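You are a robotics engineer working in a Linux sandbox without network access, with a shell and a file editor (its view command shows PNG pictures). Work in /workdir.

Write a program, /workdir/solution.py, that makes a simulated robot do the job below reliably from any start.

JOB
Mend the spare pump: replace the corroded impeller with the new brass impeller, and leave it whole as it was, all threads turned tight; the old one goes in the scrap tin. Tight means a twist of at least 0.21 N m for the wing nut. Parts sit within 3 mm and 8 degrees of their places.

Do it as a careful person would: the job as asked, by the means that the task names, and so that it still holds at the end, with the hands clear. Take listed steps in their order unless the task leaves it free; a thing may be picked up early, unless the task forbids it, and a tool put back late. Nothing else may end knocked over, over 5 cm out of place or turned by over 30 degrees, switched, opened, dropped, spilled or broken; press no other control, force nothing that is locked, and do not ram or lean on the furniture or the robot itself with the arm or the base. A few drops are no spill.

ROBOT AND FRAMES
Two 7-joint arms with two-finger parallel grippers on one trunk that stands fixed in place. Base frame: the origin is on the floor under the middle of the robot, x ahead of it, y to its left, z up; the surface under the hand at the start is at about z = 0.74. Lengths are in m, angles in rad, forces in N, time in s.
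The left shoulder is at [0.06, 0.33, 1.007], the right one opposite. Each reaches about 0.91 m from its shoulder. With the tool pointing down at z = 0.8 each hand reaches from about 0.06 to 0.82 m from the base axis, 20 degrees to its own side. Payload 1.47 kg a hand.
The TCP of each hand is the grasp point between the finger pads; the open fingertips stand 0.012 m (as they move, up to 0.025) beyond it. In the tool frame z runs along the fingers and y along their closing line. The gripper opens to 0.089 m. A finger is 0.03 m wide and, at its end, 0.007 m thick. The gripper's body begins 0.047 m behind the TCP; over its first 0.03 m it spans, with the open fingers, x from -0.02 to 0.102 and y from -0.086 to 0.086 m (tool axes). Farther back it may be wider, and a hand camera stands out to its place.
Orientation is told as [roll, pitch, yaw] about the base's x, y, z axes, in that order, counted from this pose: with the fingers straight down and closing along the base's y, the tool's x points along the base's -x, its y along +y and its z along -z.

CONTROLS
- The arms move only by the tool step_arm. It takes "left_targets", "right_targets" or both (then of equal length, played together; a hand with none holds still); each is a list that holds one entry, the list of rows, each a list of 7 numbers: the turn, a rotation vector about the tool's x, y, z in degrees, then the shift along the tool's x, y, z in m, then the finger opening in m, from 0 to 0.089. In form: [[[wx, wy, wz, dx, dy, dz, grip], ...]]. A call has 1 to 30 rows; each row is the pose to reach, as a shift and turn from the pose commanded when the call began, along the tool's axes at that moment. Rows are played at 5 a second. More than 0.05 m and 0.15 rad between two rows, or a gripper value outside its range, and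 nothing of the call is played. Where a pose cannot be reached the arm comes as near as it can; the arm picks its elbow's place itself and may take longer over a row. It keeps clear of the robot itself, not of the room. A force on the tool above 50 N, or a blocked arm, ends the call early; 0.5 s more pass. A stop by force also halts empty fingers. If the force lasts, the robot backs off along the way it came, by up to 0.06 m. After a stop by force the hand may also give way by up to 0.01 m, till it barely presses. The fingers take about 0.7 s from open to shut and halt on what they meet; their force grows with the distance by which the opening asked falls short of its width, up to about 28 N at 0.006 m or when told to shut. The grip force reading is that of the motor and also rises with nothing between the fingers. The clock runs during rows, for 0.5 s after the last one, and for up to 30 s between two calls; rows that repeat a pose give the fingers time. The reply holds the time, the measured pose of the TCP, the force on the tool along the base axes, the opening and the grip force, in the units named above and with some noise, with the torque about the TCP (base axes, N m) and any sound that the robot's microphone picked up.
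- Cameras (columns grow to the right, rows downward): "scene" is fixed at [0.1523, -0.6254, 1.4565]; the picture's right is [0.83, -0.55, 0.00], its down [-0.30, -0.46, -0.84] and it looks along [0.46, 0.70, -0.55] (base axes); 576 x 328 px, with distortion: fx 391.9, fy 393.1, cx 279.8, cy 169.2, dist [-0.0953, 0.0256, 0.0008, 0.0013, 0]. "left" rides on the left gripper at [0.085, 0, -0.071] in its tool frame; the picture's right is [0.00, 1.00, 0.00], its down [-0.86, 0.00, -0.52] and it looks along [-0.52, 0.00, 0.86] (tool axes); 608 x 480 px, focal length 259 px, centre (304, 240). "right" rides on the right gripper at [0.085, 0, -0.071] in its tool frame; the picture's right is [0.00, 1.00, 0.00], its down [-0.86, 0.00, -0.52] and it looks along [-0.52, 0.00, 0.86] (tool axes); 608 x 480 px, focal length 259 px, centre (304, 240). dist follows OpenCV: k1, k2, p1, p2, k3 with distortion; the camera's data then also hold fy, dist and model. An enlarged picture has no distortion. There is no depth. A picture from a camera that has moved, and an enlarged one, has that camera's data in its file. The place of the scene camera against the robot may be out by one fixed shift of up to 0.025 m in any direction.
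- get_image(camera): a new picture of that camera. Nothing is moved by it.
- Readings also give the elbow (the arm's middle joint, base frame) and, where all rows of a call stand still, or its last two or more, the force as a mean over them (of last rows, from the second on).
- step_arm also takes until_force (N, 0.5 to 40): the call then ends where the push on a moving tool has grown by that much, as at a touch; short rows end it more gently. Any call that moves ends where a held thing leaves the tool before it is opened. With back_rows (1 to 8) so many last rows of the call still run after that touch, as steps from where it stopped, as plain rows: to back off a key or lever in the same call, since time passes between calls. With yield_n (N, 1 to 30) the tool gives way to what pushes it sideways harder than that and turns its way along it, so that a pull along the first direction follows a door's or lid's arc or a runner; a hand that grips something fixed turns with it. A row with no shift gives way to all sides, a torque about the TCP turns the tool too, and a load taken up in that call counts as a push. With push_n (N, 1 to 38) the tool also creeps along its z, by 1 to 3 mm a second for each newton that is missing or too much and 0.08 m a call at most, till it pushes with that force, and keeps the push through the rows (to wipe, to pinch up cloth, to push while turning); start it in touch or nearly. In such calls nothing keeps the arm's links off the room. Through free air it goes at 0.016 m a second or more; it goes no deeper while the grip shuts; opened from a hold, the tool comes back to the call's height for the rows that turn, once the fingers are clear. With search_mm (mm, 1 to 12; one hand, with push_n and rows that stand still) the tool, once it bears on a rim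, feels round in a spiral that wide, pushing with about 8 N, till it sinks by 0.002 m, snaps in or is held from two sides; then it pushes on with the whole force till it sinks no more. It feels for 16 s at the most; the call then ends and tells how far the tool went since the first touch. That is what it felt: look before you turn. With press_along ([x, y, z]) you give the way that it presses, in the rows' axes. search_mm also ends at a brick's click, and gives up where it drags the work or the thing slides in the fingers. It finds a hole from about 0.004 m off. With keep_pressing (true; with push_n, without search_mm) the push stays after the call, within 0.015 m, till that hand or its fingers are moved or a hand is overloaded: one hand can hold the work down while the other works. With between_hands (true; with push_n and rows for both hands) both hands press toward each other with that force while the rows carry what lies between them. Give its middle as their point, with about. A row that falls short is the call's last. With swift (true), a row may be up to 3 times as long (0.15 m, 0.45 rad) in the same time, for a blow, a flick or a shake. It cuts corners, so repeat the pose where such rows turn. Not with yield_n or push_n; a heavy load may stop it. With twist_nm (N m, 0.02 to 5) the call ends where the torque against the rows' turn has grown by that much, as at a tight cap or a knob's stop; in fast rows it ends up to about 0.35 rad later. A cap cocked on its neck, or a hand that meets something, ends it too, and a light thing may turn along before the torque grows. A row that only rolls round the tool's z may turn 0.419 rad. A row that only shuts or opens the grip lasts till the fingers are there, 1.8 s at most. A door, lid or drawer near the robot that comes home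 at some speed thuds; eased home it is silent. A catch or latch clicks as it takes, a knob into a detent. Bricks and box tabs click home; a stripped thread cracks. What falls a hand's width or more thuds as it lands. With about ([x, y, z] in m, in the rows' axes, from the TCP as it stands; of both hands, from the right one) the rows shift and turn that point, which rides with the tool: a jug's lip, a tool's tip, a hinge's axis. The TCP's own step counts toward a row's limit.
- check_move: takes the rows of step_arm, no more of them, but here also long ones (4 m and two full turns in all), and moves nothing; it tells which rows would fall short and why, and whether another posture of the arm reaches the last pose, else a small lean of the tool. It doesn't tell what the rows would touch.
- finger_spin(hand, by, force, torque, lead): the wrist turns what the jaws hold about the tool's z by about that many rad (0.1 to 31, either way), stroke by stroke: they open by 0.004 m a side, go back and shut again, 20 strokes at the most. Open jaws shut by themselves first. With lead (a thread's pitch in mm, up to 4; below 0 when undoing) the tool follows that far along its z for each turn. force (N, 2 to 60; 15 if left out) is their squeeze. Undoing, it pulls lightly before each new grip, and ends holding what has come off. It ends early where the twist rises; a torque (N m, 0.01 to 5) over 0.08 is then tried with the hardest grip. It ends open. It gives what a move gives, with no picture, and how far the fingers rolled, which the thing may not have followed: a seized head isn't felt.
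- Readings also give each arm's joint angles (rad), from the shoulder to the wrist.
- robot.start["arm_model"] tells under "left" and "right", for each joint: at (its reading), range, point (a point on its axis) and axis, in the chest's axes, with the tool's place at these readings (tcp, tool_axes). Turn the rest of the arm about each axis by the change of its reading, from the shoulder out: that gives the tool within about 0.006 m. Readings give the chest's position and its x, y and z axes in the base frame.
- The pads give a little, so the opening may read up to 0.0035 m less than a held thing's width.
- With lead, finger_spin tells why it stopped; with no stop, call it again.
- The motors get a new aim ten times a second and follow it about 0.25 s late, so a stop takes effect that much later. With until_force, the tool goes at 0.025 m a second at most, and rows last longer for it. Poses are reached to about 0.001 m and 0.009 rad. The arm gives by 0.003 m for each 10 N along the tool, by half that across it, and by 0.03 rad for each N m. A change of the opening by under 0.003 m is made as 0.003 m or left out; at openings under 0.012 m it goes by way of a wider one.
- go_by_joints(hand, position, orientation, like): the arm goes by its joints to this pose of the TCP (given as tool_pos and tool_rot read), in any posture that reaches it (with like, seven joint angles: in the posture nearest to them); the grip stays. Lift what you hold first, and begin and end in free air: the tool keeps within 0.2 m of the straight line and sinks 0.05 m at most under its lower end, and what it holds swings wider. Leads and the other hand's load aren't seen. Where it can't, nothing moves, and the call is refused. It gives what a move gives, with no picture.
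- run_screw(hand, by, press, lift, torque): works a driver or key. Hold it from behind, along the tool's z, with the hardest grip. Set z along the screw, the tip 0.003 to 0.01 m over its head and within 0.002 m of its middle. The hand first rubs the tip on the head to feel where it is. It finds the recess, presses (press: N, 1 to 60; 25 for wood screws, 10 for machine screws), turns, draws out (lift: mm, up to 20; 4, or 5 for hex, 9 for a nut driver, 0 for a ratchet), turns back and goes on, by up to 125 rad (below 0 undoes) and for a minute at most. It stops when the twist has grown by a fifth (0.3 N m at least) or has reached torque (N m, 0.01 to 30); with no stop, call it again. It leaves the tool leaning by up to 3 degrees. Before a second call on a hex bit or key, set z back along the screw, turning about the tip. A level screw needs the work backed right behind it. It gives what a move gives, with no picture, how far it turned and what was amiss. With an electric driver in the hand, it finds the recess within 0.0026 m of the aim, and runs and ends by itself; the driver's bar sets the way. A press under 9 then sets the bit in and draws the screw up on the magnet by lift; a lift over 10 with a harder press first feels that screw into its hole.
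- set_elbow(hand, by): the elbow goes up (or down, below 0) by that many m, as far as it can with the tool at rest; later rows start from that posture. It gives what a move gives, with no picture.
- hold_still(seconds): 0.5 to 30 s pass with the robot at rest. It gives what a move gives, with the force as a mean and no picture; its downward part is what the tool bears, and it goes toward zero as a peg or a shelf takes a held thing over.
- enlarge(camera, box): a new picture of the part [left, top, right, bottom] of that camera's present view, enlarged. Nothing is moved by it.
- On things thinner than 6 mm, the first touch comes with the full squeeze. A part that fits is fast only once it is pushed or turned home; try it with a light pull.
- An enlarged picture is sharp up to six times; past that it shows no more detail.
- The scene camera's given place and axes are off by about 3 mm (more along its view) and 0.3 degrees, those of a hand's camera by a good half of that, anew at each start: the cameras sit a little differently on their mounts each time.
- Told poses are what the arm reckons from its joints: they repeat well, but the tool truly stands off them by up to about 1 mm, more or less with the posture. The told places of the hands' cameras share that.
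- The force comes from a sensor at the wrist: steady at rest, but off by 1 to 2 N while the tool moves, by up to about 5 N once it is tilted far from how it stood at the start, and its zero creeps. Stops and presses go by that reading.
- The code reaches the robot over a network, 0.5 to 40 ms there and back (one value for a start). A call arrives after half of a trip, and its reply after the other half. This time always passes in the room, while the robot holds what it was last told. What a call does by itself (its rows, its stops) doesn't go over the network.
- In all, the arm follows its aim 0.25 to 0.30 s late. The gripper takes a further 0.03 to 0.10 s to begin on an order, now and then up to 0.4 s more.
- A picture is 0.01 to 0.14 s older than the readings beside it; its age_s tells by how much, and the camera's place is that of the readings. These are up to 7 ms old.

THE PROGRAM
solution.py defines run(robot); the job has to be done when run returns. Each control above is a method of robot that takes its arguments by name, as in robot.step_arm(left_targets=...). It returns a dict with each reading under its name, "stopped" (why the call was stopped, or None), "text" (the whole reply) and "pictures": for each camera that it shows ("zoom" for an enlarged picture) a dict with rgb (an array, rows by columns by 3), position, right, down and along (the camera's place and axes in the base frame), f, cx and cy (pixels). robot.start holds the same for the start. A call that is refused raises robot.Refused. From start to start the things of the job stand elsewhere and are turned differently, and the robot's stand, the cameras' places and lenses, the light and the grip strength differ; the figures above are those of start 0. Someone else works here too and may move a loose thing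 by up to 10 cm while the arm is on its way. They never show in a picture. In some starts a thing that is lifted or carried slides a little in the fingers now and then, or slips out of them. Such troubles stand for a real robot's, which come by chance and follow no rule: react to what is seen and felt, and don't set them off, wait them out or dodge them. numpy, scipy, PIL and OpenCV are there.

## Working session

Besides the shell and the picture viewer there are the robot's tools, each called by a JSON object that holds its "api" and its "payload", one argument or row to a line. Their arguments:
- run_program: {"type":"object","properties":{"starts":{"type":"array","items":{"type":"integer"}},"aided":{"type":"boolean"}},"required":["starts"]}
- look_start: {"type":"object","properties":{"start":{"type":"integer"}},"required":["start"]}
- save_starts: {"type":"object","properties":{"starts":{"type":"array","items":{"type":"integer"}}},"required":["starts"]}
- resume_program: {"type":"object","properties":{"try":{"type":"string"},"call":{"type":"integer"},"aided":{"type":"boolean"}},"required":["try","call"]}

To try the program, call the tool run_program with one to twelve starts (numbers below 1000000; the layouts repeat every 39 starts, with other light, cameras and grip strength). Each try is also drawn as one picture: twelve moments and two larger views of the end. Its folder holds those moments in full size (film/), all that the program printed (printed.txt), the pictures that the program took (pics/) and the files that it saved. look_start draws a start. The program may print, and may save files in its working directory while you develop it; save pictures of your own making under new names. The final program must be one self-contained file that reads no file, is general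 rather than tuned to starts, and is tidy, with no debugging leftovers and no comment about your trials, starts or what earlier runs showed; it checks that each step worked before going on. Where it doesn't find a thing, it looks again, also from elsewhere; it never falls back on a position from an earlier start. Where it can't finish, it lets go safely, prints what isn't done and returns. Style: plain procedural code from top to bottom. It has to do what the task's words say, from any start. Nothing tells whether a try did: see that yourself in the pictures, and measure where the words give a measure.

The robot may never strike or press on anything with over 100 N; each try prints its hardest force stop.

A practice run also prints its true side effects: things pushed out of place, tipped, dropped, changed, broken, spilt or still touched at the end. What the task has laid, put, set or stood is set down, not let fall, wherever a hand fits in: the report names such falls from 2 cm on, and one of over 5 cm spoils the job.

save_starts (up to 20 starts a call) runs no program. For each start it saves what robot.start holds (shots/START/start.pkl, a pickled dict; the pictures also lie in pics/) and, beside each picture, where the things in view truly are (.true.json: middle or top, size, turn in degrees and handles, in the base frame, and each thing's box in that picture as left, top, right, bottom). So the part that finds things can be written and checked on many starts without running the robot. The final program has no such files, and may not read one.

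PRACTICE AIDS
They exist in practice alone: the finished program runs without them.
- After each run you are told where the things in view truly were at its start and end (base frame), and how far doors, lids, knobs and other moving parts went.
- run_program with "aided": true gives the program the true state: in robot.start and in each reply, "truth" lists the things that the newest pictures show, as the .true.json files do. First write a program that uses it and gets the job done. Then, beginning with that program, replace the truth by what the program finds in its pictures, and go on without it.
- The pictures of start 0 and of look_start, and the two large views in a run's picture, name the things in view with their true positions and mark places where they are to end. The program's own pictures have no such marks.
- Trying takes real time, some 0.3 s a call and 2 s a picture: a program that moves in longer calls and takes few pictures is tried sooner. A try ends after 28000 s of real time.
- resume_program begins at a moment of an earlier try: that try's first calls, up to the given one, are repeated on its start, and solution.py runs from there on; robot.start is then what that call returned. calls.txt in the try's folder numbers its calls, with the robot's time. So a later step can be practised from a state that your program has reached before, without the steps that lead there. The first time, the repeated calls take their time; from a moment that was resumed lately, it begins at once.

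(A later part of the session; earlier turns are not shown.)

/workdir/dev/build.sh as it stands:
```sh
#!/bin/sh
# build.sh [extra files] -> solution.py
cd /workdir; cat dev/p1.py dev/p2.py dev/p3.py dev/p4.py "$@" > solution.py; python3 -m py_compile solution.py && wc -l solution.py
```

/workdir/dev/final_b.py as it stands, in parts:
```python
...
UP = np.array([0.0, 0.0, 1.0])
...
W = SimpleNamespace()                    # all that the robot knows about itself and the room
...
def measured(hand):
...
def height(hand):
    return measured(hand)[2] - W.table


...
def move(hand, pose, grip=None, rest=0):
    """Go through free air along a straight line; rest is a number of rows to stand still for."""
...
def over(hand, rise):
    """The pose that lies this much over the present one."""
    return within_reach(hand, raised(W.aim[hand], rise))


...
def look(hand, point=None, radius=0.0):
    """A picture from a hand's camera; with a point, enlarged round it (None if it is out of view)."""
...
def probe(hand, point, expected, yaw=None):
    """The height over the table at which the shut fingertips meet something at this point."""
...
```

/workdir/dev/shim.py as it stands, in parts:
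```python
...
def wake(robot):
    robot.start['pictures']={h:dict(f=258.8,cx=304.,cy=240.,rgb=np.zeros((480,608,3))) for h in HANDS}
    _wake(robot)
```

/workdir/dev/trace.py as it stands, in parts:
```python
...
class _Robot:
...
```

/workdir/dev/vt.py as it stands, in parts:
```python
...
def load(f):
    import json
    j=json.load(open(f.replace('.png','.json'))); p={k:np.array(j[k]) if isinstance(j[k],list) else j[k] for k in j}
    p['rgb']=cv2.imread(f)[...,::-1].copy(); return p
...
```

View /tmp/m.png

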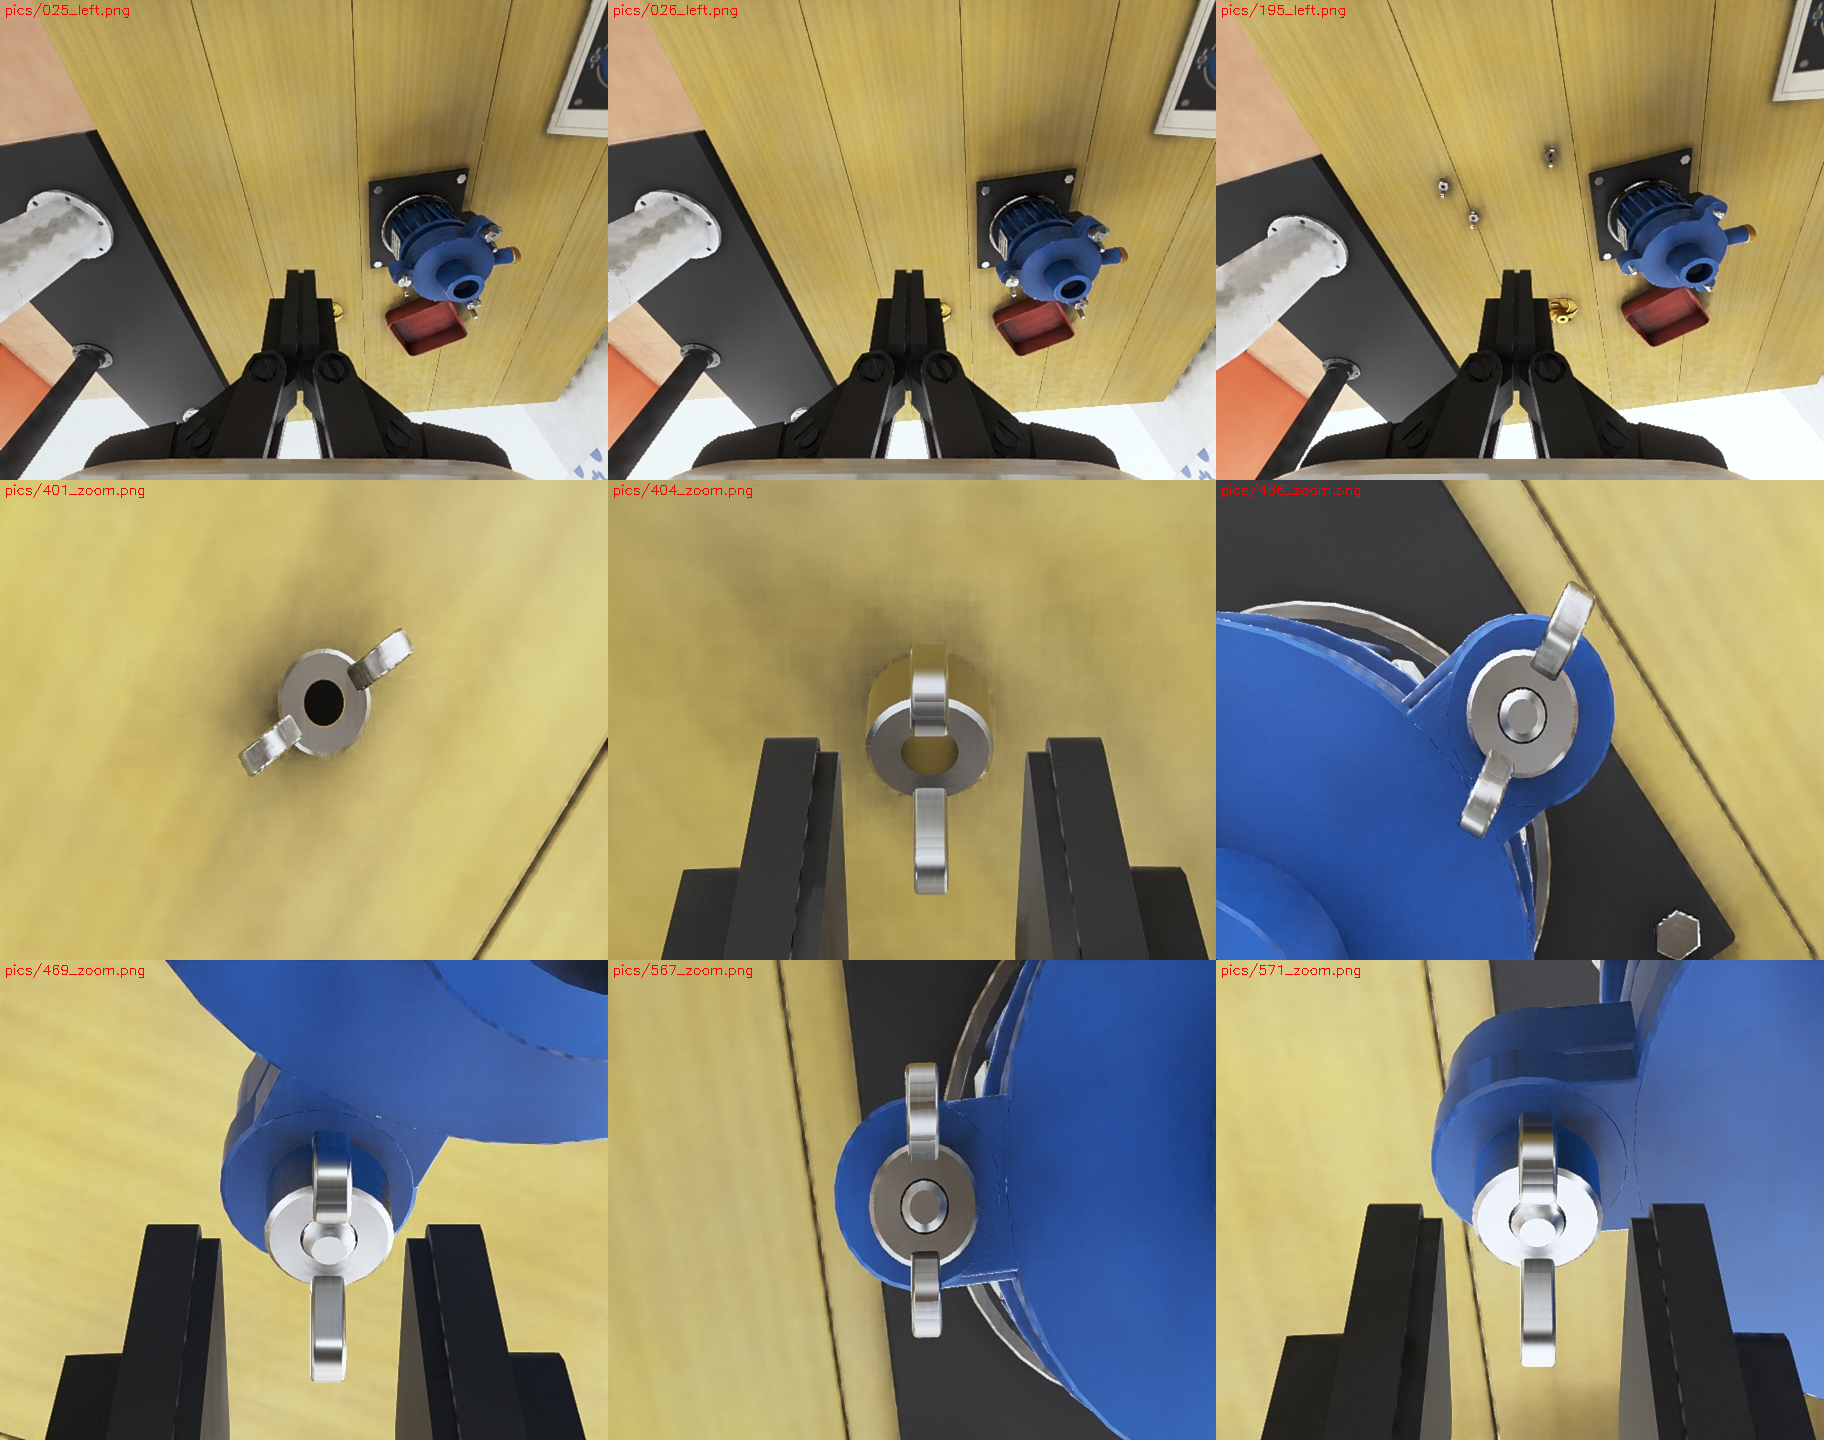

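{"api": "run_program", "payload": {
  "starts": [62,66,69],
  "aided": true
}}

```text
start 62: the program ran to its end; ended at 1106 s after 570 calls; force stops 0; side effects: none; picture: runs/033_start62/film.png
truly, at the start (base frame, m): brass impeller middle [0.752, 0.165, 0.754], turned -130.0 degrees; pump cover middle [0.618, 0.15, 0.886], turned -90.0 degrees; wing nut middle [0.568, 0.15, 0.884], turned -90.0 degrees; wing nut middle [0.661, 0.096, 0.884], turned -90.0 degrees; wing nut middle [0.661, 0.204, 0.884], turned -90.0 degrees; scrap tin top [0.588, -0.063, 0.744], turned 128.0 degrees; scrap tin middle [0.588, -0.063, 0.757], turned 128.0 degrees
truly, at the end (base frame, m): pump cover middle [0.618, 0.15, 0.886], turned -89.0 degrees; shaft cap middle [0.63, 0.15, 0.888], turned -87.0 degrees; wing nut middle [0.568, 0.15, 0.884], turned 37.0 degrees; wing nut middle [0.661, 0.204, 0.884], turned 70.0 degrees; corroded impeller middle [0.588, -0.064, 0.758], turned -90.0 degrees
the brass impeller does not go on the shaft; trying again
the third wing nut slipped out of the fingers; trying again
The pump is mended.

start 66: the program ran to its end; ended at 1089 s after 537 calls; force stops 0; side effects: none; picture: runs/033_start66/film.png
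truly, at the start (base frame, m): brass impeller middle [0.463, 0.058, 0.754], turned 123.0 degrees; pump cover middle [0.618, 0.25, 0.886], turned -90.0 degrees; shaft cap middle [0.63, 0.25, 0.888], turned -90.0 degrees; wing nut middle [0.568, 0.25, 0.884], turned -90.0 degrees; wing nut middle [0.661, 0.196, 0.884], turned -90.0 degrees; wing nut middle [0.661, 0.304, 0.884], turned -90.0 degrees; scrap tin top [0.665, 0.011, 0.744], turned -65.0 degrees
truly, at the end (base frame, m): brass impeller middle [0.63, 0.25, 0.866], turned 149.0 degrees; pump cover middle [0.618, 0.249, 0.886], turned -90.0 degrees; shaft cap middle [0.63, 0.25, 0.888], turned -90.0 degrees; wing nut middle [0.568, 0.25, 0.884], turned 46.0 degrees; wing nut middle [0.661, 0.196, 0.884], turned 42.0 degrees; wing nut middle [0.661, 0.304, 0.884], turned -143.0 degrees; corroded impeller middle [0.666, 0.011, 0.758], turned -91.0 degrees; scrap tin top [0.665, 0.011, 0.744], turned -65.0 degrees
the third wing nut slipped out of the fingers; trying again
the third wing nut slipped out of the fingers; trying again
The pump is mended.

start 69: the program ran to its end; ended at 956 s after 483 calls; force stops 0; side effects: none; picture: runs/033_start69/film.png
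truly, at the start (base frame, m): brass impeller middle [0.442, 0.051, 0.754], turned 109.0 degrees; pump cover middle [0.618, 0.2, 0.886], turned -90.0 degrees; shaft cap middle [0.63, 0.2, 0.888], turned -90.0 degrees; wing nut middle [0.568, 0.2, 0.884], turned -90.0 degrees; wing nut middle [0.661, 0.146, 0.884], turned -90.0 degrees; wing nut middle [0.661, 0.254, 0.884], turned -90.0 degrees; scrap tin top [0.595, -0.076, 0.744], turned 175.0 degrees; scrap tin middle [0.595, -0.076, 0.757], turned 175.0 degrees
truly, at the end (base frame, m): brass impeller middle [0.63, 0.2, 0.866], turned 89.0 degrees; pump cover middle [0.617, 0.199, 0.886], turned -89.0 degrees; shaft cap middle [0.63, 0.2, 0.888], turned -92.0 degrees; wing nut middle [0.568, 0.2, 0.884], turned 62.0 degrees; wing nut middle [0.661, 0.146, 0.884], turned 41.0 degrees; wing nut middle [0.661, 0.254, 0.884], turned 53.0 degrees; corroded impeller middle [0.593, -0.077, 0.758], turned -92.0 degrees; scrap tin top [0.595, -0.076, 0.744], turned 175.0 degrees
the brass impeller has slid in the fingers; trying again
the brass impeller is no longer where it was seen; trying again
The pump is mended.
```

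```bash
cd /workdir; cat > dev/probes.py <<'EOF'
import sys,glob,re
for f in sorted(sum((glob.glob('/workdir/runs/%s*/trace.txt'%a) for a in sys.argv[1:]),[])):
    s=open(f).read(); out=[]
    for m in re.finditer(r'> probe left \[([^\]]*)\] ([\d.]+)[^\n]*\n(.*?)< probe ([-\d.]+)',s,re.S):
        t=re.findall(r'F (\S+) (\S+) (\S+) .*STOP',m[3])
        out.append('%.0f:%+.1f(%s)'%(float(m[2])*1000,(float(m[4])-float(m[2]))*1000,t[-1][2] if t else '-'))
    print(f.split('/')[-2],re.findall(r'table ([\d.]+)',s[-200:]),' '.join(out))
EOF
python3 dev/probes.py 030 033 025
```

```text
025_start12 ['0.7397'] 166:-0.3(0.4) 140:+0.2(0.7) 156:+0.5(0.8) 166:-0.1(1.2) 153:+0.3(0.7) 153:+0.2(1.1) 153:+0.1(1.0)
025_start13 ['0.7387'] 166:-1.3(0.5) 157:+2.0(0.6) 140:-0.1(0.8) 156:+0.5(0.4) 166:-0.2(-0.1) 153:+0.2(0.6) 153:+0.4(0.4) 153:+0.3(0.6)
025_start16 ['0.7393'] 166:-0.7(0.6)
025_start17 ['0.7394'] 166:-0.6(0.2)
025_start19 ['0.7391'] 166:-0.9(-0.1) 140:+0.4(0.4) 156:+0.5(0.4) 166:+0.2(0.6) 153:+0.5(0.7) 153:+0.4(0.5) 153:+0.4(0.7)
025_start21 ['0.7396'] 166:-0.4(0.5)
025_start22 ['0.7389'] 166:-1.1(0.5)
025_start24 ['0.7393'] 166:-0.7(1.1)
025_start3 ['0.7404'] 166:+0.4(0.7) 140:+0.1(1.3) 156:+0.5(1.4) 166:-0.1(1.2) 153:+0.1(0.9) 153:+0.3(0.9) 153:+0.1(1.3)
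025_start31 ['0.7401'] 166:+0.1(0.7) 140:-0.1(0.1) 156:+0.4(0.2) 166:-0.1(0.2) 153:+0.0(0.1) 153:-1.5(0.4) 153:+0.4(0.3)
025_start37 ['0.7389'] 166:-1.1(0.7) 140:-0.2(0.9) 156:+0.2(0.7) 166:-0.2(0.9) 153:+0.3(0.8) 153:+0.1(0.9) 153:+0.0(0.7)
025_start6 ['0.7391'] 166:-0.9(0.6) 140:+0.0(0.1) 156:+0.6(0.3) 166:-0.1(0.0) 153:+0.3(0.2) 153:+0.5(0.5) 153:+0.3(0.2)
030_start34 ['0.7394'] 166:-0.6(0.9) 140:+0.2(0.9) 156:+0.3(1.2) 166:+0.2(1.3) 153:+0.4(0.8) 153:+0.4(0.8) 153:+0.3(0.6)
030_start35 ['0.7391'] 166:-0.9(0.5) 140:+0.1(0.3) 156:+0.6(0.4) 166:+0.3(0.7) 153:+0.5(0.8) 153:+0.3(0.6) 153:+0.2(0.2)
030_start36 ['0.7391'] 166:-0.9(0.6) 140:+0.0(0.6) 156:+0.3(0.6) 166:+0.0(0.6) 153:+0.4(0.2) 153:+0.4(0.8) 153:+0.4(0.7)
030_start38 ['0.7401'] 166:+0.1(0.8) 140:-0.1(0.9) 156:+0.6(0.9) 166:-0.2(1.0) 153:+0.2(1.1) 153:+0.6(1.0) 153:+0.2(0.4)
030_start39 ['0.7388'] 166:-1.2(0.6) 140:-0.4(-0.6) 156:+0.3(0.2) 166:-0.3(0.1) 153:+0.2(0.2) 153:+0.0(-0.2) 153:-0.1(0.3)
030_start40 ['0.7390'] 166:-1.0(0.5) 140:+0.0(0.3) 156:+0.9(0.6) 166:+0.1(0.3) 153:+0.5(0.1) 153:+0.5(-0.1) 153:+0.5(-0.2)
030_start41 ['0.7391'] 166:-0.9(0.4) 140:-0.1(0.7) 156:+0.5(0.3) 166:-0.1(0.6) 153:+0.4(0.2) 153:+0.1(0.5) 153:+0.1(0.5)
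030_start42 ['0.7396'] 166:-0.4(0.6) 140:-0.3(0.8) 156:+0.4(0.8) 166:-0.2(0.9) 153:-0.1(0.7) 153:+0.2(0.7) 153:+0.2(0.4)
030_start43 ['0.7397'] 166:-0.3(0.2) 140:-0.4(0.5) 156:+0.3(0.3) 166:-0.3(0.5) 153:+0.0(0.4) 153:+0.1(0.3) 153:-0.1(0.2)
030_start44 ['0.7396'] 166:-0.4(0.4) 140:+0.0(1.0) 156:+0.4(1.3) 166:+0.1(1.2) 153:+0.3(1.6) 153:+0.5(1.9) 153:+0.3(1.7)
030_start45 ['0.7397'] 166:-0.3(0.9) 140:-0.1(1.5) 156:+0.3(1.4) 166:-0.2(1.6) 153:+0.2(1.8) 153:+0.3(1.9) 153:+0.4(1.7)
030_start46 ['0.7391'] 166:-0.9(0.3) 140:+0.1(1.0) 156:+0.6(0.3) 166:+0.3(0.5) 153:+0.6(0.7) 153:+0.5(0.6) 153:+0.5(0.6)
033_start62 ['0.7387'] 166:-1.3(0.8) 140:+0.2(0.3) 156:+0.7(0.2) 166:+0.2(0.4) 153:+0.4(0.1) 153:+0.6(0.1) 153:+0.7(0.1)
033_start66 ['0.7391'] 166:-0.9(0.7) 140:+0.1(1.0) 156:+0.6(0.9) 166:+0.0(0.9) 153:+0.7(0.6) 153:+0.4(0.9) 153:+0.6(0.7)
033_start69 ['0.7384'] 166:-1.6(0.4) 140:-0.2(0.4) 156:+0.5(0.3) 166:+0.1(0.4) 153:+0.4(0.5) 153:-0.2(0.3) 153:-0.3(0.2)
```

```bash
cd /workdir && sed -n '385,470p' runs/032_start69/calls.txt | tr '\n' ';'; echo; cat runs/032_start69/pics/401_zoom.json; echo; for r in 032_start69 033_start69; do python3 - <<EOF
import json,glob
for f in sorted(glob.glob('runs/$r/pics/0[0-9][0-9]_*.json'))[3:16]:
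    j=json.load(open(f)); print(f[-18:], j['position'], j['along'])
EOF
done; grep -n "choose_berth" -A8 runs/033_start66/trace.txt | grep -v "enlarge\|get_image" | cut -c1-160 | head -50
```

```text
385 770.3 s step_arm;386 773.2 s step_arm;387 777.0 s step_arm;388 780.0 s step_arm;389 784.0 s step_arm;390 787.1 s step_arm;391 788.2 s step_arm;392 789.4 s step_arm;393 790.6 s step_arm;394 791.8 s step_arm;395 793.0 s step_arm;396 794.1 s step_arm;397 795.3 s step_arm;398 796.5 s step_arm;399 797.7 s step_arm;400 798.8 s step_arm;401 800.0 s step_arm;402 801.2 s step_arm;403 802.4 s step_arm;404 803.5 s step_arm;405 804.5 s step_arm;406 805.3 s step_arm;407 806.3 s step_arm;408 809.6 s step_arm;409 810.4 s step_arm;410 811.2 s step_arm;411 813.5 s step_arm;412 813.6 s get_image;413 815.3 s step_arm;414 815.3 s enlarge;415 820.6 s step_arm;416 821.7 s step_arm;417 821.8 s enlarge;418 823.6 s step_arm;419 824.8 s step_arm;420 827.0 s step_arm;421 830.9 s step_arm;422 833.2 s step_arm;423 837.2 s step_arm;424 839.4 s step_arm;425 843.4 s step_arm;426 845.5 s step_arm;427 849.5 s step_arm;428 851.8 s step_arm;429 855.8 s step_arm;430 857.9 s step_arm;431 861.9 s step_arm;432 864.3 s step_arm;433 868.3 s step_arm;434 870.4 s step_arm;435 874.4 s step_arm;436 876.6 s step_arm;437 881.0 s step_arm;438 883.1 s step_arm;439 887.1 s step_arm;440 889.3 s step_arm;441 893.3 s step_arm;442 895.4 s step_arm;443 899.2 s step_arm;444 902.2 s step_arm;445 906.0 s step_arm;446 906.7 s step_arm;447 909.1 s step_arm;448 910.9 s step_arm;449 914.9 s step_arm;450 915.9 s step_arm;451 916.7 s step_arm;452 918.1 s step_arm;453 919.0 s step_arm;454 919.1 s enlarge;455 920.6 s step_arm;456 922.4 s step_arm;457 922.5 s enlarge;458 924.3 s step_arm;459 925.5 s step_arm;460 927.3 s step_arm;461 929.0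 s step_arm;462 932.0 s step_arm;463 933.4 s step_arm;464 935.4 s step_arm;465 940.1 s step_arm;466 942.4 s step_arm;467 943.6 s step_arm;468 944.4 s step_arm;469 948.7 s step_arm;470 950.9 s step_arm;
{"position": [0.4066, 0.2239, 1.0435], "right": [-0.8598, -0.5107, 0.0012], "down": [-0.4375, 0.7378, 0.514], "along": [-0.2634, 0.4414, -0.8578], "f": 1552.9, "cx": 307.0, "cy": 1146.0, "age_s": 0.036}
pics/005_left.json [0.4753, 0.1203, 1.2558] [0.5136, 0.0016, -0.858]
pics/006_zoom.json [0.4754, 0.1203, 1.2558] [0.5136, 0.0017, -0.858]
pics/007_zoom.json [0.4753, 0.1203, 1.2558] [0.5136, 0.0017, -0.858]
pics/008_zoom.json [0.4753, 0.1203, 1.2558] [0.5136, 0.0017, -0.858]
pics/009_zoom.json [0.4753, 0.1203, 1.2558] [0.5136, 0.0017, -0.858]
pics/010_zoom.json [0.4753, 0.1203, 1.2558] [0.5136, 0.0016, -0.858]
pics/011_zoom.json [0.4753, 0.1203, 1.2558] [0.5136, 0.0016, -0.8581]
pics/014_zoom.json [0.623, 0.1745, 1.0462] [0.1169, 0.5043, -0.8556]
pics/018_zoom.json [0.6349, 0.2261, 1.0457] [-0.1224, -0.5045, -0.8547]
pics/026_left.json [0.4815, 0.4267, 1.1334] [-0.122, -0.5043, -0.8549]
pics/027_left.json [0.4815, 0.4267, 1.1334] [-0.1219, -0.5043, -0.8549]
pics/030_zoom.json [0.5695, 0.2065, 1.0442] [-0.1213, -0.5042, -0.855]
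pics/034_zoom.json [0.5684, 0.1147, 0.9963] [-0.0038, 0.5173, -0.8558]
pics/005_left.json [0.4753, 0.1203, 1.2558] [0.5136, 0.0016, -0.858]
pics/006_zoom.json [0.4754, 0.1203, 1.2558] [0.5136, 0.0017, -0.8581]
pics/007_zoom.json [0.4753, 0.1203, 1.2558] [0.5136, 0.0016, -0.858]
pics/008_zoom.json [0.4753, 0.1203, 1.2558] [0.5136, 0.0016, -0.858]
pics/009_zoom.json [0.4753, 0.1203, 1.2558] [0.5136, 0.0017, -0.858]
pics/010_zoom.json [0.4753, 0.1203, 1.2558] [0.5136, 0.0016, -0.858]
pics/011_zoom.json [0.4753, 0.1203, 1.2558] [0.5136, 0.0017, -0.858]
pics/014_zoom.json [0.6235, 0.1755, 1.0456] [0.1147, 0.5038, -0.8561]
pics/018_zoom.json [0.6352, 0.226, 1.0448] [-0.1216, -0.5045, -0.8548]
pics/026_left.json [0.4821, 0.4264, 1.1337] [-0.1231, -0.5045, -0.8546]
pics/027_left.json [0.4821, 0.4264, 1.1337] [-0.123, -0.5044, -0.8547]
pics/030_zoom.json [0.5699, 0.2069, 1.0444] [-0.1225, -0.5043, -0.8548]
pics/034_zoom.json [0.5669, 0.1148, 0.9967] [0.004, 0.5178, -0.8555]
40:  > choose_berth cover [0.4593 0.3896]
41-   #19 t29 l n1  p 0.6277 0.2420 0.9484 l -0.002 -0.003 y 4.567 F -0.2 0.0 -0.3 Mz 0.00 w 0.0000 q 0.7 -0.6 1.42 
42-   #20 t32 l n6  p 0.4611 0.3940 1.0393 l -0.002 -0.003 y 4.567 F 0.1 -0.1 -0.1 Mz 0.00 w 0.0000 q 0.6 -0.7 1.45 
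44- > take_off first wing nut
45:  > choose_berth first wing nut [0.4593 0.3896]
47-  > unscrew first wing nut
48-   > find left first wing nut
49-    #23 t35 l n6  p 0.5561 0.1724 0.9497 l 0.000 -0.000 y 4.567 F 0.2 0.0 -0.3 Mz 0.00 w 0.0000 q 0.8 -0.5 1.66 
51-    fit NUT [0.5670 0.2490 0.8731 4.6890] score 0.44 TRUE [0.568, 0.25, 0.884] foot 0.874 yaw -90 tilt 0
52-   < find [0.5670 0.2490 0.8731 4.6890]
53-   > grasp left first wing nut [0.5673 0.2495 0.8861 -0.0000 0.0000 1.5474]
--
101:  > choose_berth second wing nut [0.4593 0.3896]
102-   #64 t137 l n4  p 0.3355 0.3737 0.9486 l -0.003 -0.001 y 4.368 F -0.4 0.0 0.1 Mz 0.00 w 0.0180 q 0.5 -0.5 1.46 
103-   #65 t139 l n4  p 0.4613 0.3935 1.0393 l -0.004 0.001 y 4.366 F 0.0 0.0 -0.3 Mz 0.00 w 0.0000 q 0.7 -0.7 1.27 
105-  > unscrew second wing nut
106-   > find left second wing nut
107-    #67 t141 l n7  p 0.6338 0.1205 0.9476 l -0.002 0.001 y 4.366 F -0.4 -0.1 -0.3 Mz 0.01 w 0.0000 q 0.8 -0.6 1.41 
109-    fit NUT [0.6602 0.1953 0.8731 4.6978] score 0.44 TRUE [0.661, 0.196, 0.884] foot 0.874 yaw -90 tilt 0
--
158:  > choose_berth third wing nut [0.4593 0.3896]
159-   #107 t242 l n4  p 0.3624 0.3122 0.9490 l 0.000 -0.004 y 4.288 F 0.5 -0.5 0.3 Mz 0.00 w 0.0180 q 0.7 -0.5 1.53 
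160-   #108 t244 l n4  p 0.4617 0.3944 1.0394 l -0.001 -0.002 y 4.288 F 0.2 -0.2 0.0 Mz 0.00 w 0.0000 q 0.8 -0.8 1.21 
162-  > unscrew third wing nut
163-   > find left third wing nut
164-    #110 t246 l n6  p 0.6277 0.2303 0.9479 l 0.002 -0.001 y 4.288 F 0.3 -0.2 0.0 Mz 0.00 w 0.0000 q 0.7 -0.7 1.13 
166-    fit NUT [0.6602 0.3028 0.8731 4.6890] score 0.49 TRUE [0.661, 0.304, 0.884] foot 0.874 yaw -90 tilt 0
--
263:  > choose_berth third wing nut [0.4500 0.0000] 0.0600
264-   #159 t375 l n9  p 0.4514 0.0051 1.0400 l 0.002 0.001 y 4.445 F 0.1 0.0 0.1 Mz -0.01 w 0.0000 q 1.1 -0.4 1.97 
266-  > rescue third wing nut .
267-   > rescue_plan third wing nut .
268-   < rescue_plan (left,[0.5635 0.4546 0.7411 0.0000 -0.0000 3.9426],(1.0500,-0.0080))
269-   #161 t378 l n10  p 0.5628 0.4556 0.9490 l -0.000 0.003 y 3.941 F 0.0 0.0 -0.1 Mz 0.00 w 0.0475 q 0.5 -0.8 0.42 
270-   #162 t380 l n3  p 0.5636 0.4549 0.9491 l 0.000 -0.000 y 3.941 F -0.1 -0.2 0.3 Mz 0.00 w 0.0475 q 0.5 -0.8 0.43 
271-   #163 t387 l n25 {'until_force': 4.0} p 0.5632 0.4549 0.7711 l 0.001 0.001 y 3.941 F -0.1 0.0 0.2 Mz 0.00 w 0.0475 q 0.4 -0.7 0.24 
--
324:  > choose_berth third wing nut [0.4500 0.0000] 0.0600
325-   #181 t424 l n5  p 0.4551 0.0016 1.0389 l 0.004 -0.000 y 3.494 F 0.0 0.0 0.0 Mz -0.01 w 0.0000 q 0.9 -0.2 1.03 
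327-  > rescue third wing nut .
328-   > rescue_plan third wing nut .
329-   < rescue_plan (right,[0.5050 0.2309 0.7411 0.0000 0.0000 6.0214],(0.0000,-0.0080))
330-   #183 t428 l n9  p 0.3603 0.3794 1.0594 l 0.000 -0.000 y 3.138 F 0.1 -0.1 0.1 Mz -0.01 w 0.0000 q 0.7 -0.6 0.26 
331-   #184 t433 r n22  p 0.5048 0.2298 0.9490 l 0.084 -0.076 y 6.026 F 1.0 -0.4 0.8 Mz 0.01 w 0.0482 q 0.8 0.4 -1.88 
332-   #185 t434 r n3  p 0.5045 0.2304 0.9481 l 0.084 -0.076 y 6.024 F 0.7 -0.2 -0.4 Mz 0.02 w 0.0482 q 0.8 0.4 -1.87 
--
377:  > choose_berth third wing nut [0.4500 0.0000] 0.0600
378-   #207 t484 r n21  p 0.3604 -0.3808 1.0583 l 0.004 -0.005 y 3.142 F 0.4 0.0 -0.4 Mz 0.01 w 0.0000 q -0.4 0.2 -0.29 
379-   #208 t487 l n9  p 0.4538 0.0007 1.0403 l -0.002 0.000 y 3.138 F 0.2 -0.2 0.3 Mz -0.01 w 0.0000 q 1.0 -0.3 0.67 
381-  > rescue third wing nut .
```

```bash
cd /workdir && python3 - <<'EOF'
import re
L=[l.split() for l in open('runs/032_start69/calls.txt')]
t=[float(l[1]) for l in L]; n=[l[3] for l in L]
d=[0]+[b-a for a,b in zip(t,t[1:])]
def show(a,b): print(a,' '.join('%.1f%s'%(d[i],'' if n[i]=='step_arm' else n[i][0]) for i in range(a-1,b)))
show(350,412)
for i in range(len(L)):
    if n[i]=='get_image' and i>420: show(i-22,i+1)
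show(1075,1224)
EOF
grep -n "> tighten" -A32 runs/033_start69/trace.txt | cut -c1-150 | head -36
```

```text
350 0.8 2.0 0.1e 2.5 1.8 0.0e 1.8 1.0 1.8 1.8 4.8 0.7 1.4 1.2 1.8 6.5 2.2 1.2 0.8 3.6 2.1 4.0 2.4 4.0 2.2 4.0 2.2 4.0 2.1 4.0 2.2 4.0 2.1 3.8 2.2 4.0 2.9 3.8 3.0 4.0 3.1 1.1 1.2 1.2 1.2 1.2 1.1 1.2 1.2 1.2 1.1 1.2 1.2 1.2 1.1 1.0 0.8 1.0 3.3 0.8 0.8 2.3 0.1g
486 2.2 4.0 2.2 3.9 3.0 4.0 0.9 1.2 1.2 1.2 1.1 1.2 1.2 1.2 1.1 1.2 1.4 0.8 0.9 3.5 0.8 0.8 1.6 0.0g
588 3.9 2.3 4.0 0.8 1.2 1.2 1.2 1.2 1.1 1.2 1.2 1.2 1.1 1.2 1.2 1.2 0.9 0.8 1.0 3.4 0.8 0.9 1.6 0.0g
691 2.2 4.0 0.8 1.2 1.2 1.2 1.1 1.2 1.2 1.2 1.1 1.2 1.2 1.2 1.2 1.1 1.0 0.8 1.0 3.4 0.8 0.8 1.6 0.0g
794 2.5 4.0 0.8 1.2 1.2 1.2 1.1 1.2 1.2 1.2 1.1 1.2 1.2 1.2 1.2 1.1 1.0 0.8 0.9 3.5 0.8 0.8 1.5 0.1g
848 4.0 2.2 3.7 3.0 4.0 2.2 3.7 0.8 1.6 1.8 4.0 1.0 0.8 1.4 1.0 0.0e 1.4 1.8 0.0e 1.5 1.0 0.0e 1.7 0.0g
917 4.0 2.2 3.9 2.6 1.1 1.2 1.2 1.2 1.2 1.1 1.2 1.2 1.2 1.1 1.2 1.2 1.0 0.9 1.0 3.4 0.8 0.8 2.3 0.1g
942 0.1e 4.9 0.9 2.0 0.0e 0.9 1.8 0.0e 1.9 1.1 0.1e 1.8 1.2 0.8 1.2 1.1 1.0 0.8 1.0 3.4 0.8 0.8 1.6 0.0g
997 2.1 4.0 2.3 3.8 0.7 1.6 1.8 4.1 1.0 0.8 1.4 0.9 0.1e 1.4 1.7 1.2 1.2 0.0e 1.9 0.9 1.8 1.3 1.6 0.0g
1013 1.2 0.0e 1.9 0.9 1.8 1.3 1.6 0.0g 0.4e 0.5e 0.5e 0.5e 0.5e 0.5e 1.0e 4.0e 4.1e 4.6e 4.8e 4.3e 6.2 0.0e 2.0 0.0g
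1032 4.3e 6.2 0.0e 2.0 0.0g 4.1 5.0 1.4 1.1 1.2 7.6 3.8 1.2 2.4 1.7 5.2 1.8 5.0 1.0 0.7 1.4 4.2 2.6 0.0g
1075 2.1 1.2 0.8 4.0 2.1 3.8 2.3 4.0 2.1 4.0 3.0 4.0 2.1 4.0 2.2 4.0 2.1 4.0 2.4 4.0 3.0 4.0 2.2 4.0 2.2 3.7 1.0 1.2 1.1 1.2 1.2 1.2 1.2 1.1 1.2 1.4 0.8 1.0 3.7 0.7 1.1 2.7 0.0e 4.5 1.7 1.4 0.0e 1.9 0.9 1.8 1.8 4.0 1.3 2.5 2.1 1.2 0.8 4.0 2.5 4.0 2.2 3.9 2.6 3.8 2.7 4.0 2.1 4.4 2.3 4.4 2.1 3.8 2.2 4.0 2.9 4.0 2.2 4.0 2.1 3.8 1.0 1.1 1.2 1.2 1.2 1.2 1.1 1.2 1.0 0.8 0.9 3.8 0.7 1.6 3.2 0.0e 2.4 1.8 1.2 0.0e 2.0 1.2 2.5 2.0 3.3 2.2 1.2 2.2 5.5 2.2 1.2 0.8 3.5 2.6 4.0 2.2 3.9 2.2 4.2 2.3 4.0 2.6 4.0 2.1 4.0 2.6 3.9 2.2 4.0 2.2 4.0 2.5 4.0 2.3 3.8 1.0 1.1 1.2 1.2 1.2 1.2 1.1 1.2 1.0 0.8 0.9 3.7 0.8 0.8 2.2
630:  > tighten
631-   #358 t702 l n3  p 0.5681 0.1997 0.8854 l -0.003 0.001 y 4.412 F -0.7 0.0 0.1 Mz 0.19 w 0.0040 q 0.7 -0.4 1.42 
632-   #359 t703 l n3  p 0.5681 0.1997 0.8854 l -0.003 0.001 y 4.363 F -0.6 0.1 -0.1 Mz 0.23 w 0.0040 q 0.7 -0.4 1.38 
633-   #360 t704 l n3  p 0.5681 0.1997 0.8854 l -0.003 0.001 y 4.314 F -0.6 -0.5 0.2 Mz 0.19 w 0.0044 q 0.6 -0.4 1.33 
634-   #361 t706 l n3  p 0.5680 0.1998 0.8854 l -0.005 0.002 y 4.262 F -0.9 -1.0 0.2 Mz 0.18 w 0.0044 q 0.6 -0.4 1.28 
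635-   #362 t707 l n3  p 0.5680 0.1998 0.8854 l -0.004 0.002 y 4.213 F -0.5 0.7 0.0 Mz 0.39 w 0.0044 q 0.6 -0.4 1.23 
636-  < tighten True
637-  #363 t708 l n1  p 0.5680 0.1997 0.8853 l -0.004 0.002 y 4.204 F -0.4 -0.2 -0.1 Mz -0.02 w 0.0181 q 0.6 -0.4 1.22 
638-  #364 t709 l n1  p 0.5671 0.1999 0.9064 l -0.004 0.002 y 4.204 F -0.6 -0.3 -0.2 Mz -0.02 w 0.0181 q 0.6 -0.4 1.23 
639-  > probe left [0.5680 0.1998 0.8724 3.1398] 0.1530
640-   #365 t710 l n2  p 0.5675 0.1997 0.9163 l -0.004 0.002 y 4.204 F -0.7 -0.4 0.0 Mz -0.02 w 0.0000 q 0.6 -0.4 1.24 
641-   #366 t713 l n21 {'until_force': 3.5} p 0.5680 0.1999 0.8918 l -0.004 0.002 y 4.204 F -0.7 -0.1 0.5 Mz 0.00 w 0.0000 q 0.6 -0.4 1.23 STOP 16: to
642-   #367 t714 l n1  p 0.5673 0.1997 0.9111 l -0.000 -0.002 y 4.205 F -0.5 -0.2 -0.1 Mz -0.01 w 0.0000 q 0.6 -0.4 1.24 
643-  < probe 0.1534
644- > screw_on second wing nut
645-  > start_thread second wing nut 4.4873
646-   > fetch second wing nut
647-    > find left second wing nut
648-     #368 t715 l n1  p 0.5676 0.2003 0.9477 l -0.001 -0.004 y 4.205 F -0.4 -0.3 -0.2 Mz -0.01 w 0.0000 q 0.6 -0.4 1.26 
649-     #369 t716 l n6  p 0.3228 0.1921 0.9482 l 0.000 -0.006 y 4.204 F -0.5 -0.2 0.3 Mz -0.02 w 0.0000 q 0.7 -0.2 1.66 
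650-     #370 enlarge {'camera': 'left', 'box': [252, 48, 353, 128]}
651-     fit NUT [0.3605 0.2603 0.7384 4.2112] score 0.39 TRUE [0.362, 0.261, 0.75] foot 0.740 yaw 62 tilt 0
652-     fit NUT_ON_SIDE [0.3658 0.2625 0.7384 5.9924] score 0.12 TRUE [0.362, 0.261, 0.75] foot 0.740 yaw 62 tilt 0
653-     fit NUT_ON_WINGS [0.3609 0.2614 0.7384 4.8674] score 0.12 TRUE [0.362, 0.261, 0.75] foot 0.740 yaw 62 tilt 0
654-    < find [0.3605 0.2603 0.7384 4.2112]
655-    > carrier second wing nut [0.3605 0.2603 0.7384 4.2112]
656-    < carrier (left,(0.0000,0.0000))
657-    > take left second wing nut (0.0000,0.0000)
658-     > grasp left second wing nut [0.3605 0.2603 0.7514 0.0000 -0.0000 4.2112]
659-      #371 t718 l n2  p 0.3603 0.2597 0.9489 l -0.003 0.001 y 4.217 F -0.4 -0.2 0.2 Mz -0.01 w 0.0181 q 0.6 -0.3 1.50 
660-      #372 t720 l n6  p 0.3604 0.2592 0.7674 l 0.002 -0.001 y 4.220 F -0.6 -0.1 0.2 Mz -0.02 w 0.0181 q 0.6 -0.4 1.43 
661-      #373 t721 l n3  p 0.3604 0.2592 0.7674 l 0.001 -0.003 y 4.209 F -0.5 -0.4 0.2 Mz -0.02 w 0.0181 q 0.6 -0.4 1.42 
662-      #374 t722 l n3  p 0.3599 0.2600 0.7675 l 0.001 -0.003 y 4.211 F -0.4 -0.1 0.0 Mz -0.02 w 0.0181 q 0.6 -0.4 1.42 
--
709:  > tighten
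710-   #412 t817 l n3  p 0.6609 0.1463 0.8855 l -0.007 -0.002 y 4.182 F -0.1 0.1 0.0 Mz 0.21 w 0.0040 q 0.5 -0.3 1.23 
```

```bash
cd /workdir && cat dev/shim.py; cat > dev/x7.py <<'EOF'


def _exp(robot):
    print(robot.start['text'])
    wake(robot)
    W.table = 0.7382
    W.grip['left'] = 0.0
    m = measured('left'); print('at', np.round(m, 4), 'height', height('left'))
    move('left', over('left', 0.02))
    p = m.copy()
    for dy in (0, 0, 0.2, -0.2, np.pi, 0):
        r = probe('left', p, 0.153, m[5] + dy)
        print('probe dy %.2f -> %+.1f mm' % (dy, 1000 * (r - 0.153)), np.round(W.reply['left_joint angles'], 2))
    look('left'); look('left', p - 0.01 * UP, 0.03)
def run(robot):
    _exp(_Robot(robot))
EOF
sh dev/build.sh dev/trace.py dev/x7.py dev/shim.py
```

```text
_wake=wake
def wake(robot):
    robot.start['pictures']={h:dict(f=258.8,cx=304.,cy=240.,rgb=np.zeros((480,608,3))) for h in HANDS}
    _wake(robot)
1320 solution.py
```

{"api": "resume_program", "payload": {
  "try": "032_start69",
  "call": 408,
  "aided": true
}}

```text
start 69: the program crashed; ended at 858 s after 30 calls; force stops 0; side effects: none; picture: runs/034_start69/film.png
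truly, at the start (base frame, m): brass impeller middle [0.442, 0.051, 0.754], turned 109.0 degrees; pump cover middle [0.618, 0.2, 0.886], turned -90.0 degrees; shaft cap middle [0.63, 0.2, 0.888], turned -90.0 degrees; wing nut middle [0.568, 0.2, 0.884], turned -90.0 degrees; wing nut middle [0.661, 0.146, 0.884], turned -90.0 degrees; wing nut middle [0.661, 0.254, 0.884], turned -90.0 degrees; scrap tin top [0.595, -0.076, 0.744], turned 175.0 degrees; scrap tin middle [0.595, -0.076, 0.757], turned 175.0 degrees
truly, at the end (base frame, m): pump cover middle [0.617, 0.201, 0.886], turned -90.0 degrees; shaft cap middle [0.63, 0.2, 0.888], turned -105.0 degrees; wing nut middle [0.568, 0.2, 0.884], turned -156.0 degrees; wing nut middle [0.432, -0.162, 0.75], turned -62.0 degrees; wing nut middle [0.337, 0.325, 0.75], turned 90.0 degrees; corroded impeller middle [0.594, -0.075, 0.758], turned -90.0 degrees; scrap tin middle [0.595, -0.076, 0.757], turned 175.0 degrees
time: 809.6
left_tool_pos: [0.5685, 0.1999, 0.9193]
left_tool_rot: [-0.002, 0.002, 0.38]
left_force: [-0.6, -0.4, 0.3]
left_moment: [0.08, -0.08, -0.01]
left_grip_width: 0.0
left_grip_force: 22.3
left_joint angles: [-2.108, -0.335, 2.272, 1.89, 0.297, 1.051, -2.719]
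left_elbow: [0.1601, 0.2399, 1.2731]
right_tool_pos: [0.3595, -0.3801, 1.0833]
right_tool_rot: [0.002, 0.002, 3.138]
right_force: [-0.1, -0.4, 0.0]
right_moment: [0.07, -0.03, 0.01]
right_grip_width: 0.0
right_grip_force: 22.5
right_joint angles: [-0.023, -0.599, -0.099, 2.241, -0.058, 1.494, -0.098]
right_elbow: [-0.0623, -0.3318, 1.2789]
left joints allow a turn about the tool's z of: [0.349, -6.283]
chest position: [-0.0, -0.0, 1.007]
chest axes: [[1.0, 0.0, 0.0], [0.0, 1.0, 0.0], [0.0, 0.0, 1.0]]
stopped in row 14 (left hand): the force on the tool changed by as much as was asked; the commanded pose now lies on the row's line, as far along as the tool got
at [ 0.5685  0.1998  0.8943 -0.0026  0.0011  0.38  ] height 0.15610009999986674
probe dy 0.00 -> +3.4 mm [-2.07 -0.31  2.23  1.87  0.27  1.09 -2.7 ]
probe dy 0.00 -> +3.2 mm [-2.05 -0.32  2.21  1.87  0.28  1.09 -2.71]
probe dy 0.20 -> +3.3 mm [-2.02 -0.34  2.17  1.86  0.31  1.11 -2.53]
probe dy -0.20 -> +3.4 mm [-2.06 -0.32  2.22  1.86  0.28  1.1  -2.91]
probe dy 3.14 -> +2.8 mm [-1.75 -0.75  1.68  1.82  0.77  1.32  0.11]
probe dy 0.00 -> +3.0 mm [-2.03 -0.33  2.18  1.86  0.3   1.1  -2.72]
Traceback (most recent call last):
  File "solution.py", line 1315, in run
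    _exp(_Robot(robot))
    ~~~~^^^^^^^^^^^^^^^
  File "solution.py", line 1313, in _exp
    look('left'); look('left', p - 0.01 * UP, 0.03)
                               ~~^~~~~~~~~~~
ValueError: operands could not be broadcast together with shapes (6,) (3,)
```

```bash
cd /workdir && cat > dev/qstat.py <<'EOF'
import sys,glob,re,numpy as np
for f in sorted(sum((glob.glob('/workdir/runs/%s*/trace.txt'%a) for a in sys.argv[1:]),[])):
    s=open(f).read()
    o=[]
    for h in 'lr':
        q=np.array([[float(x) for x in m] for m in re.findall(r'#(\d+) t\d+ %s n.* q (\S+) (\S+) (\S+)'%h,s)]).reshape(-1,4)
        if len(q): o.append('%s q1 %.1f..%.1f q3 %.1f..%.1f  |q3|>1.2:%d >1.57:%d of %d'%(h,q[:,1].min(),q[:,1].max(),q[:,2].min(),q[:,2].max(),(abs(q[:,2])>1.2).sum(),(abs(q[:,2])>1.57).sum(),len(q)))
    print(f.split('/')[-2],' | '.join(o),'unfolds',s.count('> unfold'))
EOF
python3 dev/qstat.py 030 033 025 029
```

```text
025_start12 l q1 -0.3..1.1 q3 -1.1..0.5  |q3|>1.2:0 >1.57:0 of 379 unfolds 2
025_start13 l q1 -0.5..1.1 q3 -0.9..0.7  |q3|>1.2:0 >1.57:0 of 444 | r q1 -0.4..0.4 q3 0.1..0.7  |q3|>1.2:0 >1.57:0 of 40 unfolds 2
025_start16 l q1 0.3..1.2 q3 -0.9..0.0  |q3|>1.2:0 >1.57:0 of 64 unfolds 2
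025_start17 l q1 0.1..1.1 q3 -0.6..-0.0  |q3|>1.2:0 >1.57:0 of 130 unfolds 2
025_start19 l q1 -0.9..2.8 q3 -2.2..1.3  |q3|>1.2:22 >1.57:17 of 391 | r q1 -0.3..0.3 q3 0.1..0.7  |q3|>1.2:0 >1.57:0 of 18 unfolds 6
025_start21 l q1 0.1..1.0 q3 -0.6..0.1  |q3|>1.2:0 >1.57:0 of 129 unfolds 2
025_start22 l q1 0.2..1.1 q3 -0.8..0.1  |q3|>1.2:0 >1.57:0 of 127 unfolds 2
025_start24 l q1 -0.1..1.2 q3 -0.6..0.1  |q3|>1.2:0 >1.57:0 of 128 unfolds 2
025_start3 l q1 -0.2..1.0 q3 -0.8..0.6  |q3|>1.2:0 >1.57:0 of 383 unfolds 2
025_start31 l q1 -2.5..2.7 q3 -1.7..2.6  |q3|>1.2:84 >1.57:67 of 472 | r q1 -0.4..0.2 q3 0.0..0.7  |q3|>1.2:0 >1.57:0 of 31 unfolds 8
025_start37 l q1 0.0..1.3 q3 -1.5..0.1  |q3|>1.2:12 >1.57:0 of 410 | r q1 -0.3..0.3 q3 0.1..0.7  |q3|>1.2:0 >1.57:0 of 17 unfolds 2
025_start6 l q1 0.2..1.8 q3 -1.5..0.1  |q3|>1.2:5 >1.57:0 of 378 unfolds 2
029_start1 l q1 0.3..2.4 q3 -2.0..0.1  |q3|>1.2:4 >1.57:3 of 121 | r q1 0.0..0.4 q3 -0.2..0.4  |q3|>1.2:0 >1.57:0 of 11 unfolds 2
029_start10 l q1 0.3..1.4 q3 -0.6..0.5  |q3|>1.2:0 >1.57:0 of 67 | r q1 -0.2..0.0 q3 -0.0..0.6  |q3|>1.2:0 >1.57:0 of 2 unfolds 2
029_start4 l q1 -0.0..1.2 q3 -0.8..0.8  |q3|>1.2:0 >1.57:0 of 86 | r q1 -0.1..0.1 q3 -0.0..0.3  |q3|>1.2:0 >1.57:0 of 2 unfolds 2
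029_start5 l q1 -0.0..1.3 q3 -0.6..0.8  |q3|>1.2:0 >1.57:0 of 69 | r q1 0.1..0.4 q3 -0.2..0.4  |q3|>1.2:0 >1.57:0 of 16 unfolds 2
029_start8 l q1 0.0..2.1 q3 -1.3..0.8  |q3|>1.2:2 >1.57:0 of 70 | r q1 -0.1..1.5 q3 -1.1..0.4  |q3|>1.2:0 >1.57:0 of 18 unfolds 2
029_start9 l q1 -0.3..2.8 q3 -2.2..0.6  |q3|>1.2:2 >1.57:2 of 113 | r q1 -0.2..0.2 q3 0.0..0.5  |q3|>1.2:0 >1.57:0 of 22 unfolds 3
030_start34 l q1 0.0..1.4 q3 -0.9..0.5  |q3|>1.2:0 >1.57:0 of 387 | r q1 -0.2..0.2 q3 0.1..0.5  |q3|>1.2:0 >1.57:0 of 17 unfolds 2
030_start35 l q1 -0.1..1.6 q3 -1.5..0.2  |q3|>1.2:6 >1.57:0 of 393 | r q1 -0.3..0.2 q3 0.1..0.7  |q3|>1.2:0 >1.57:0 of 18 unfolds 2
030_start36 l q1 -0.2..1.0 q3 -0.9..0.6  |q3|>1.2:0 >1.57:0 of 397 | r q1 0.0..0.4 q3 -0.1..0.4  |q3|>1.2:0 >1.57:0 of 15 unfolds 2
030_start38 l q1 0.2..1.6 q3 -1.2..0.0  |q3|>1.2:0 >1.57:0 of 389 | r q1 -0.4..0.2 q3 0.2..0.8  |q3|>1.2:0 >1.57:0 of 19 unfolds 2
030_start39 l q1 -0.1..1.0 q3 -0.9..0.5  |q3|>1.2:0 >1.57:0 of 433 | r q1 -0.5..0.2 q3 0.2..0.8  |q3|>1.2:0 >1.57:0 of 18 unfolds 2
030_start40 l q1 -0.0..1.8 q3 -2.0..0.4  |q3|>1.2:8 >1.57:6 of 401 | r q1 -0.3..0.3 q3 -0.0..0.7  |q3|>1.2:0 >1.57:0 of 33 unfolds 2
030_start41 l q1 0.1..1.7 q3 -1.6..0.1  |q3|>1.2:4 >1.57:2 of 378 unfolds 2
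030_start42 l q1 -0.4..1.0 q3 -1.1..0.9  |q3|>1.2:0 >1.57:0 of 387 unfolds 2
030_start43 l q1 -0.2..2.9 q3 -2.7..0.7  |q3|>1.2:34 >1.57:22 of 410 | r q1 -0.3..0.2 q3 0.1..0.7  |q3|>1.2:0 >1.57:0 of 17 unfolds 4
030_start44 l q1 -0.1..1.4 q3 -1.3..0.5  |q3|>1.2:1 >1.57:0 of 383 | r q1 -0.3..0.3 q3 -0.1..0.7  |q3|>1.2:0 >1.57:0 of 32 unfolds 2
030_start45 l q1 0.1..1.3 q3 -1.0..0.2  |q3|>1.2:0 >1.57:0 of 383 unfolds 2
030_start46 l q1 -0.3..1.0 q3 -0.9..0.9  |q3|>1.2:0 >1.57:0 of 381 | r q1 0.2..0.6 q3 -0.3..0.5  |q3|>1.2:0 >1.57:0 of 16 unfolds 2
033_start62 l q1 -1.1..0.6 q3 -0.1..2.3  |q3|>1.2:6 >1.57:4 of 464 | r q1 -0.3..0.2 q3 0.1..0.5  |q3|>1.2:0 >1.57:0 of 6 unfolds 2
033_start66 l q1 -0.8..2.5 q3 -2.0..1.2  |q3|>1.2:6 >1.57:6 of 419 | r q1 -0.4..0.8 q3 0.2..0.4  |q3|>1.2:0 >1.57:0 of 16 unfolds 4
033_start69 l q1 -0.1..1.4 q3 -1.5..0.3  |q3|>1.2:8 >1.57:0 of 412 unfolds 2
```

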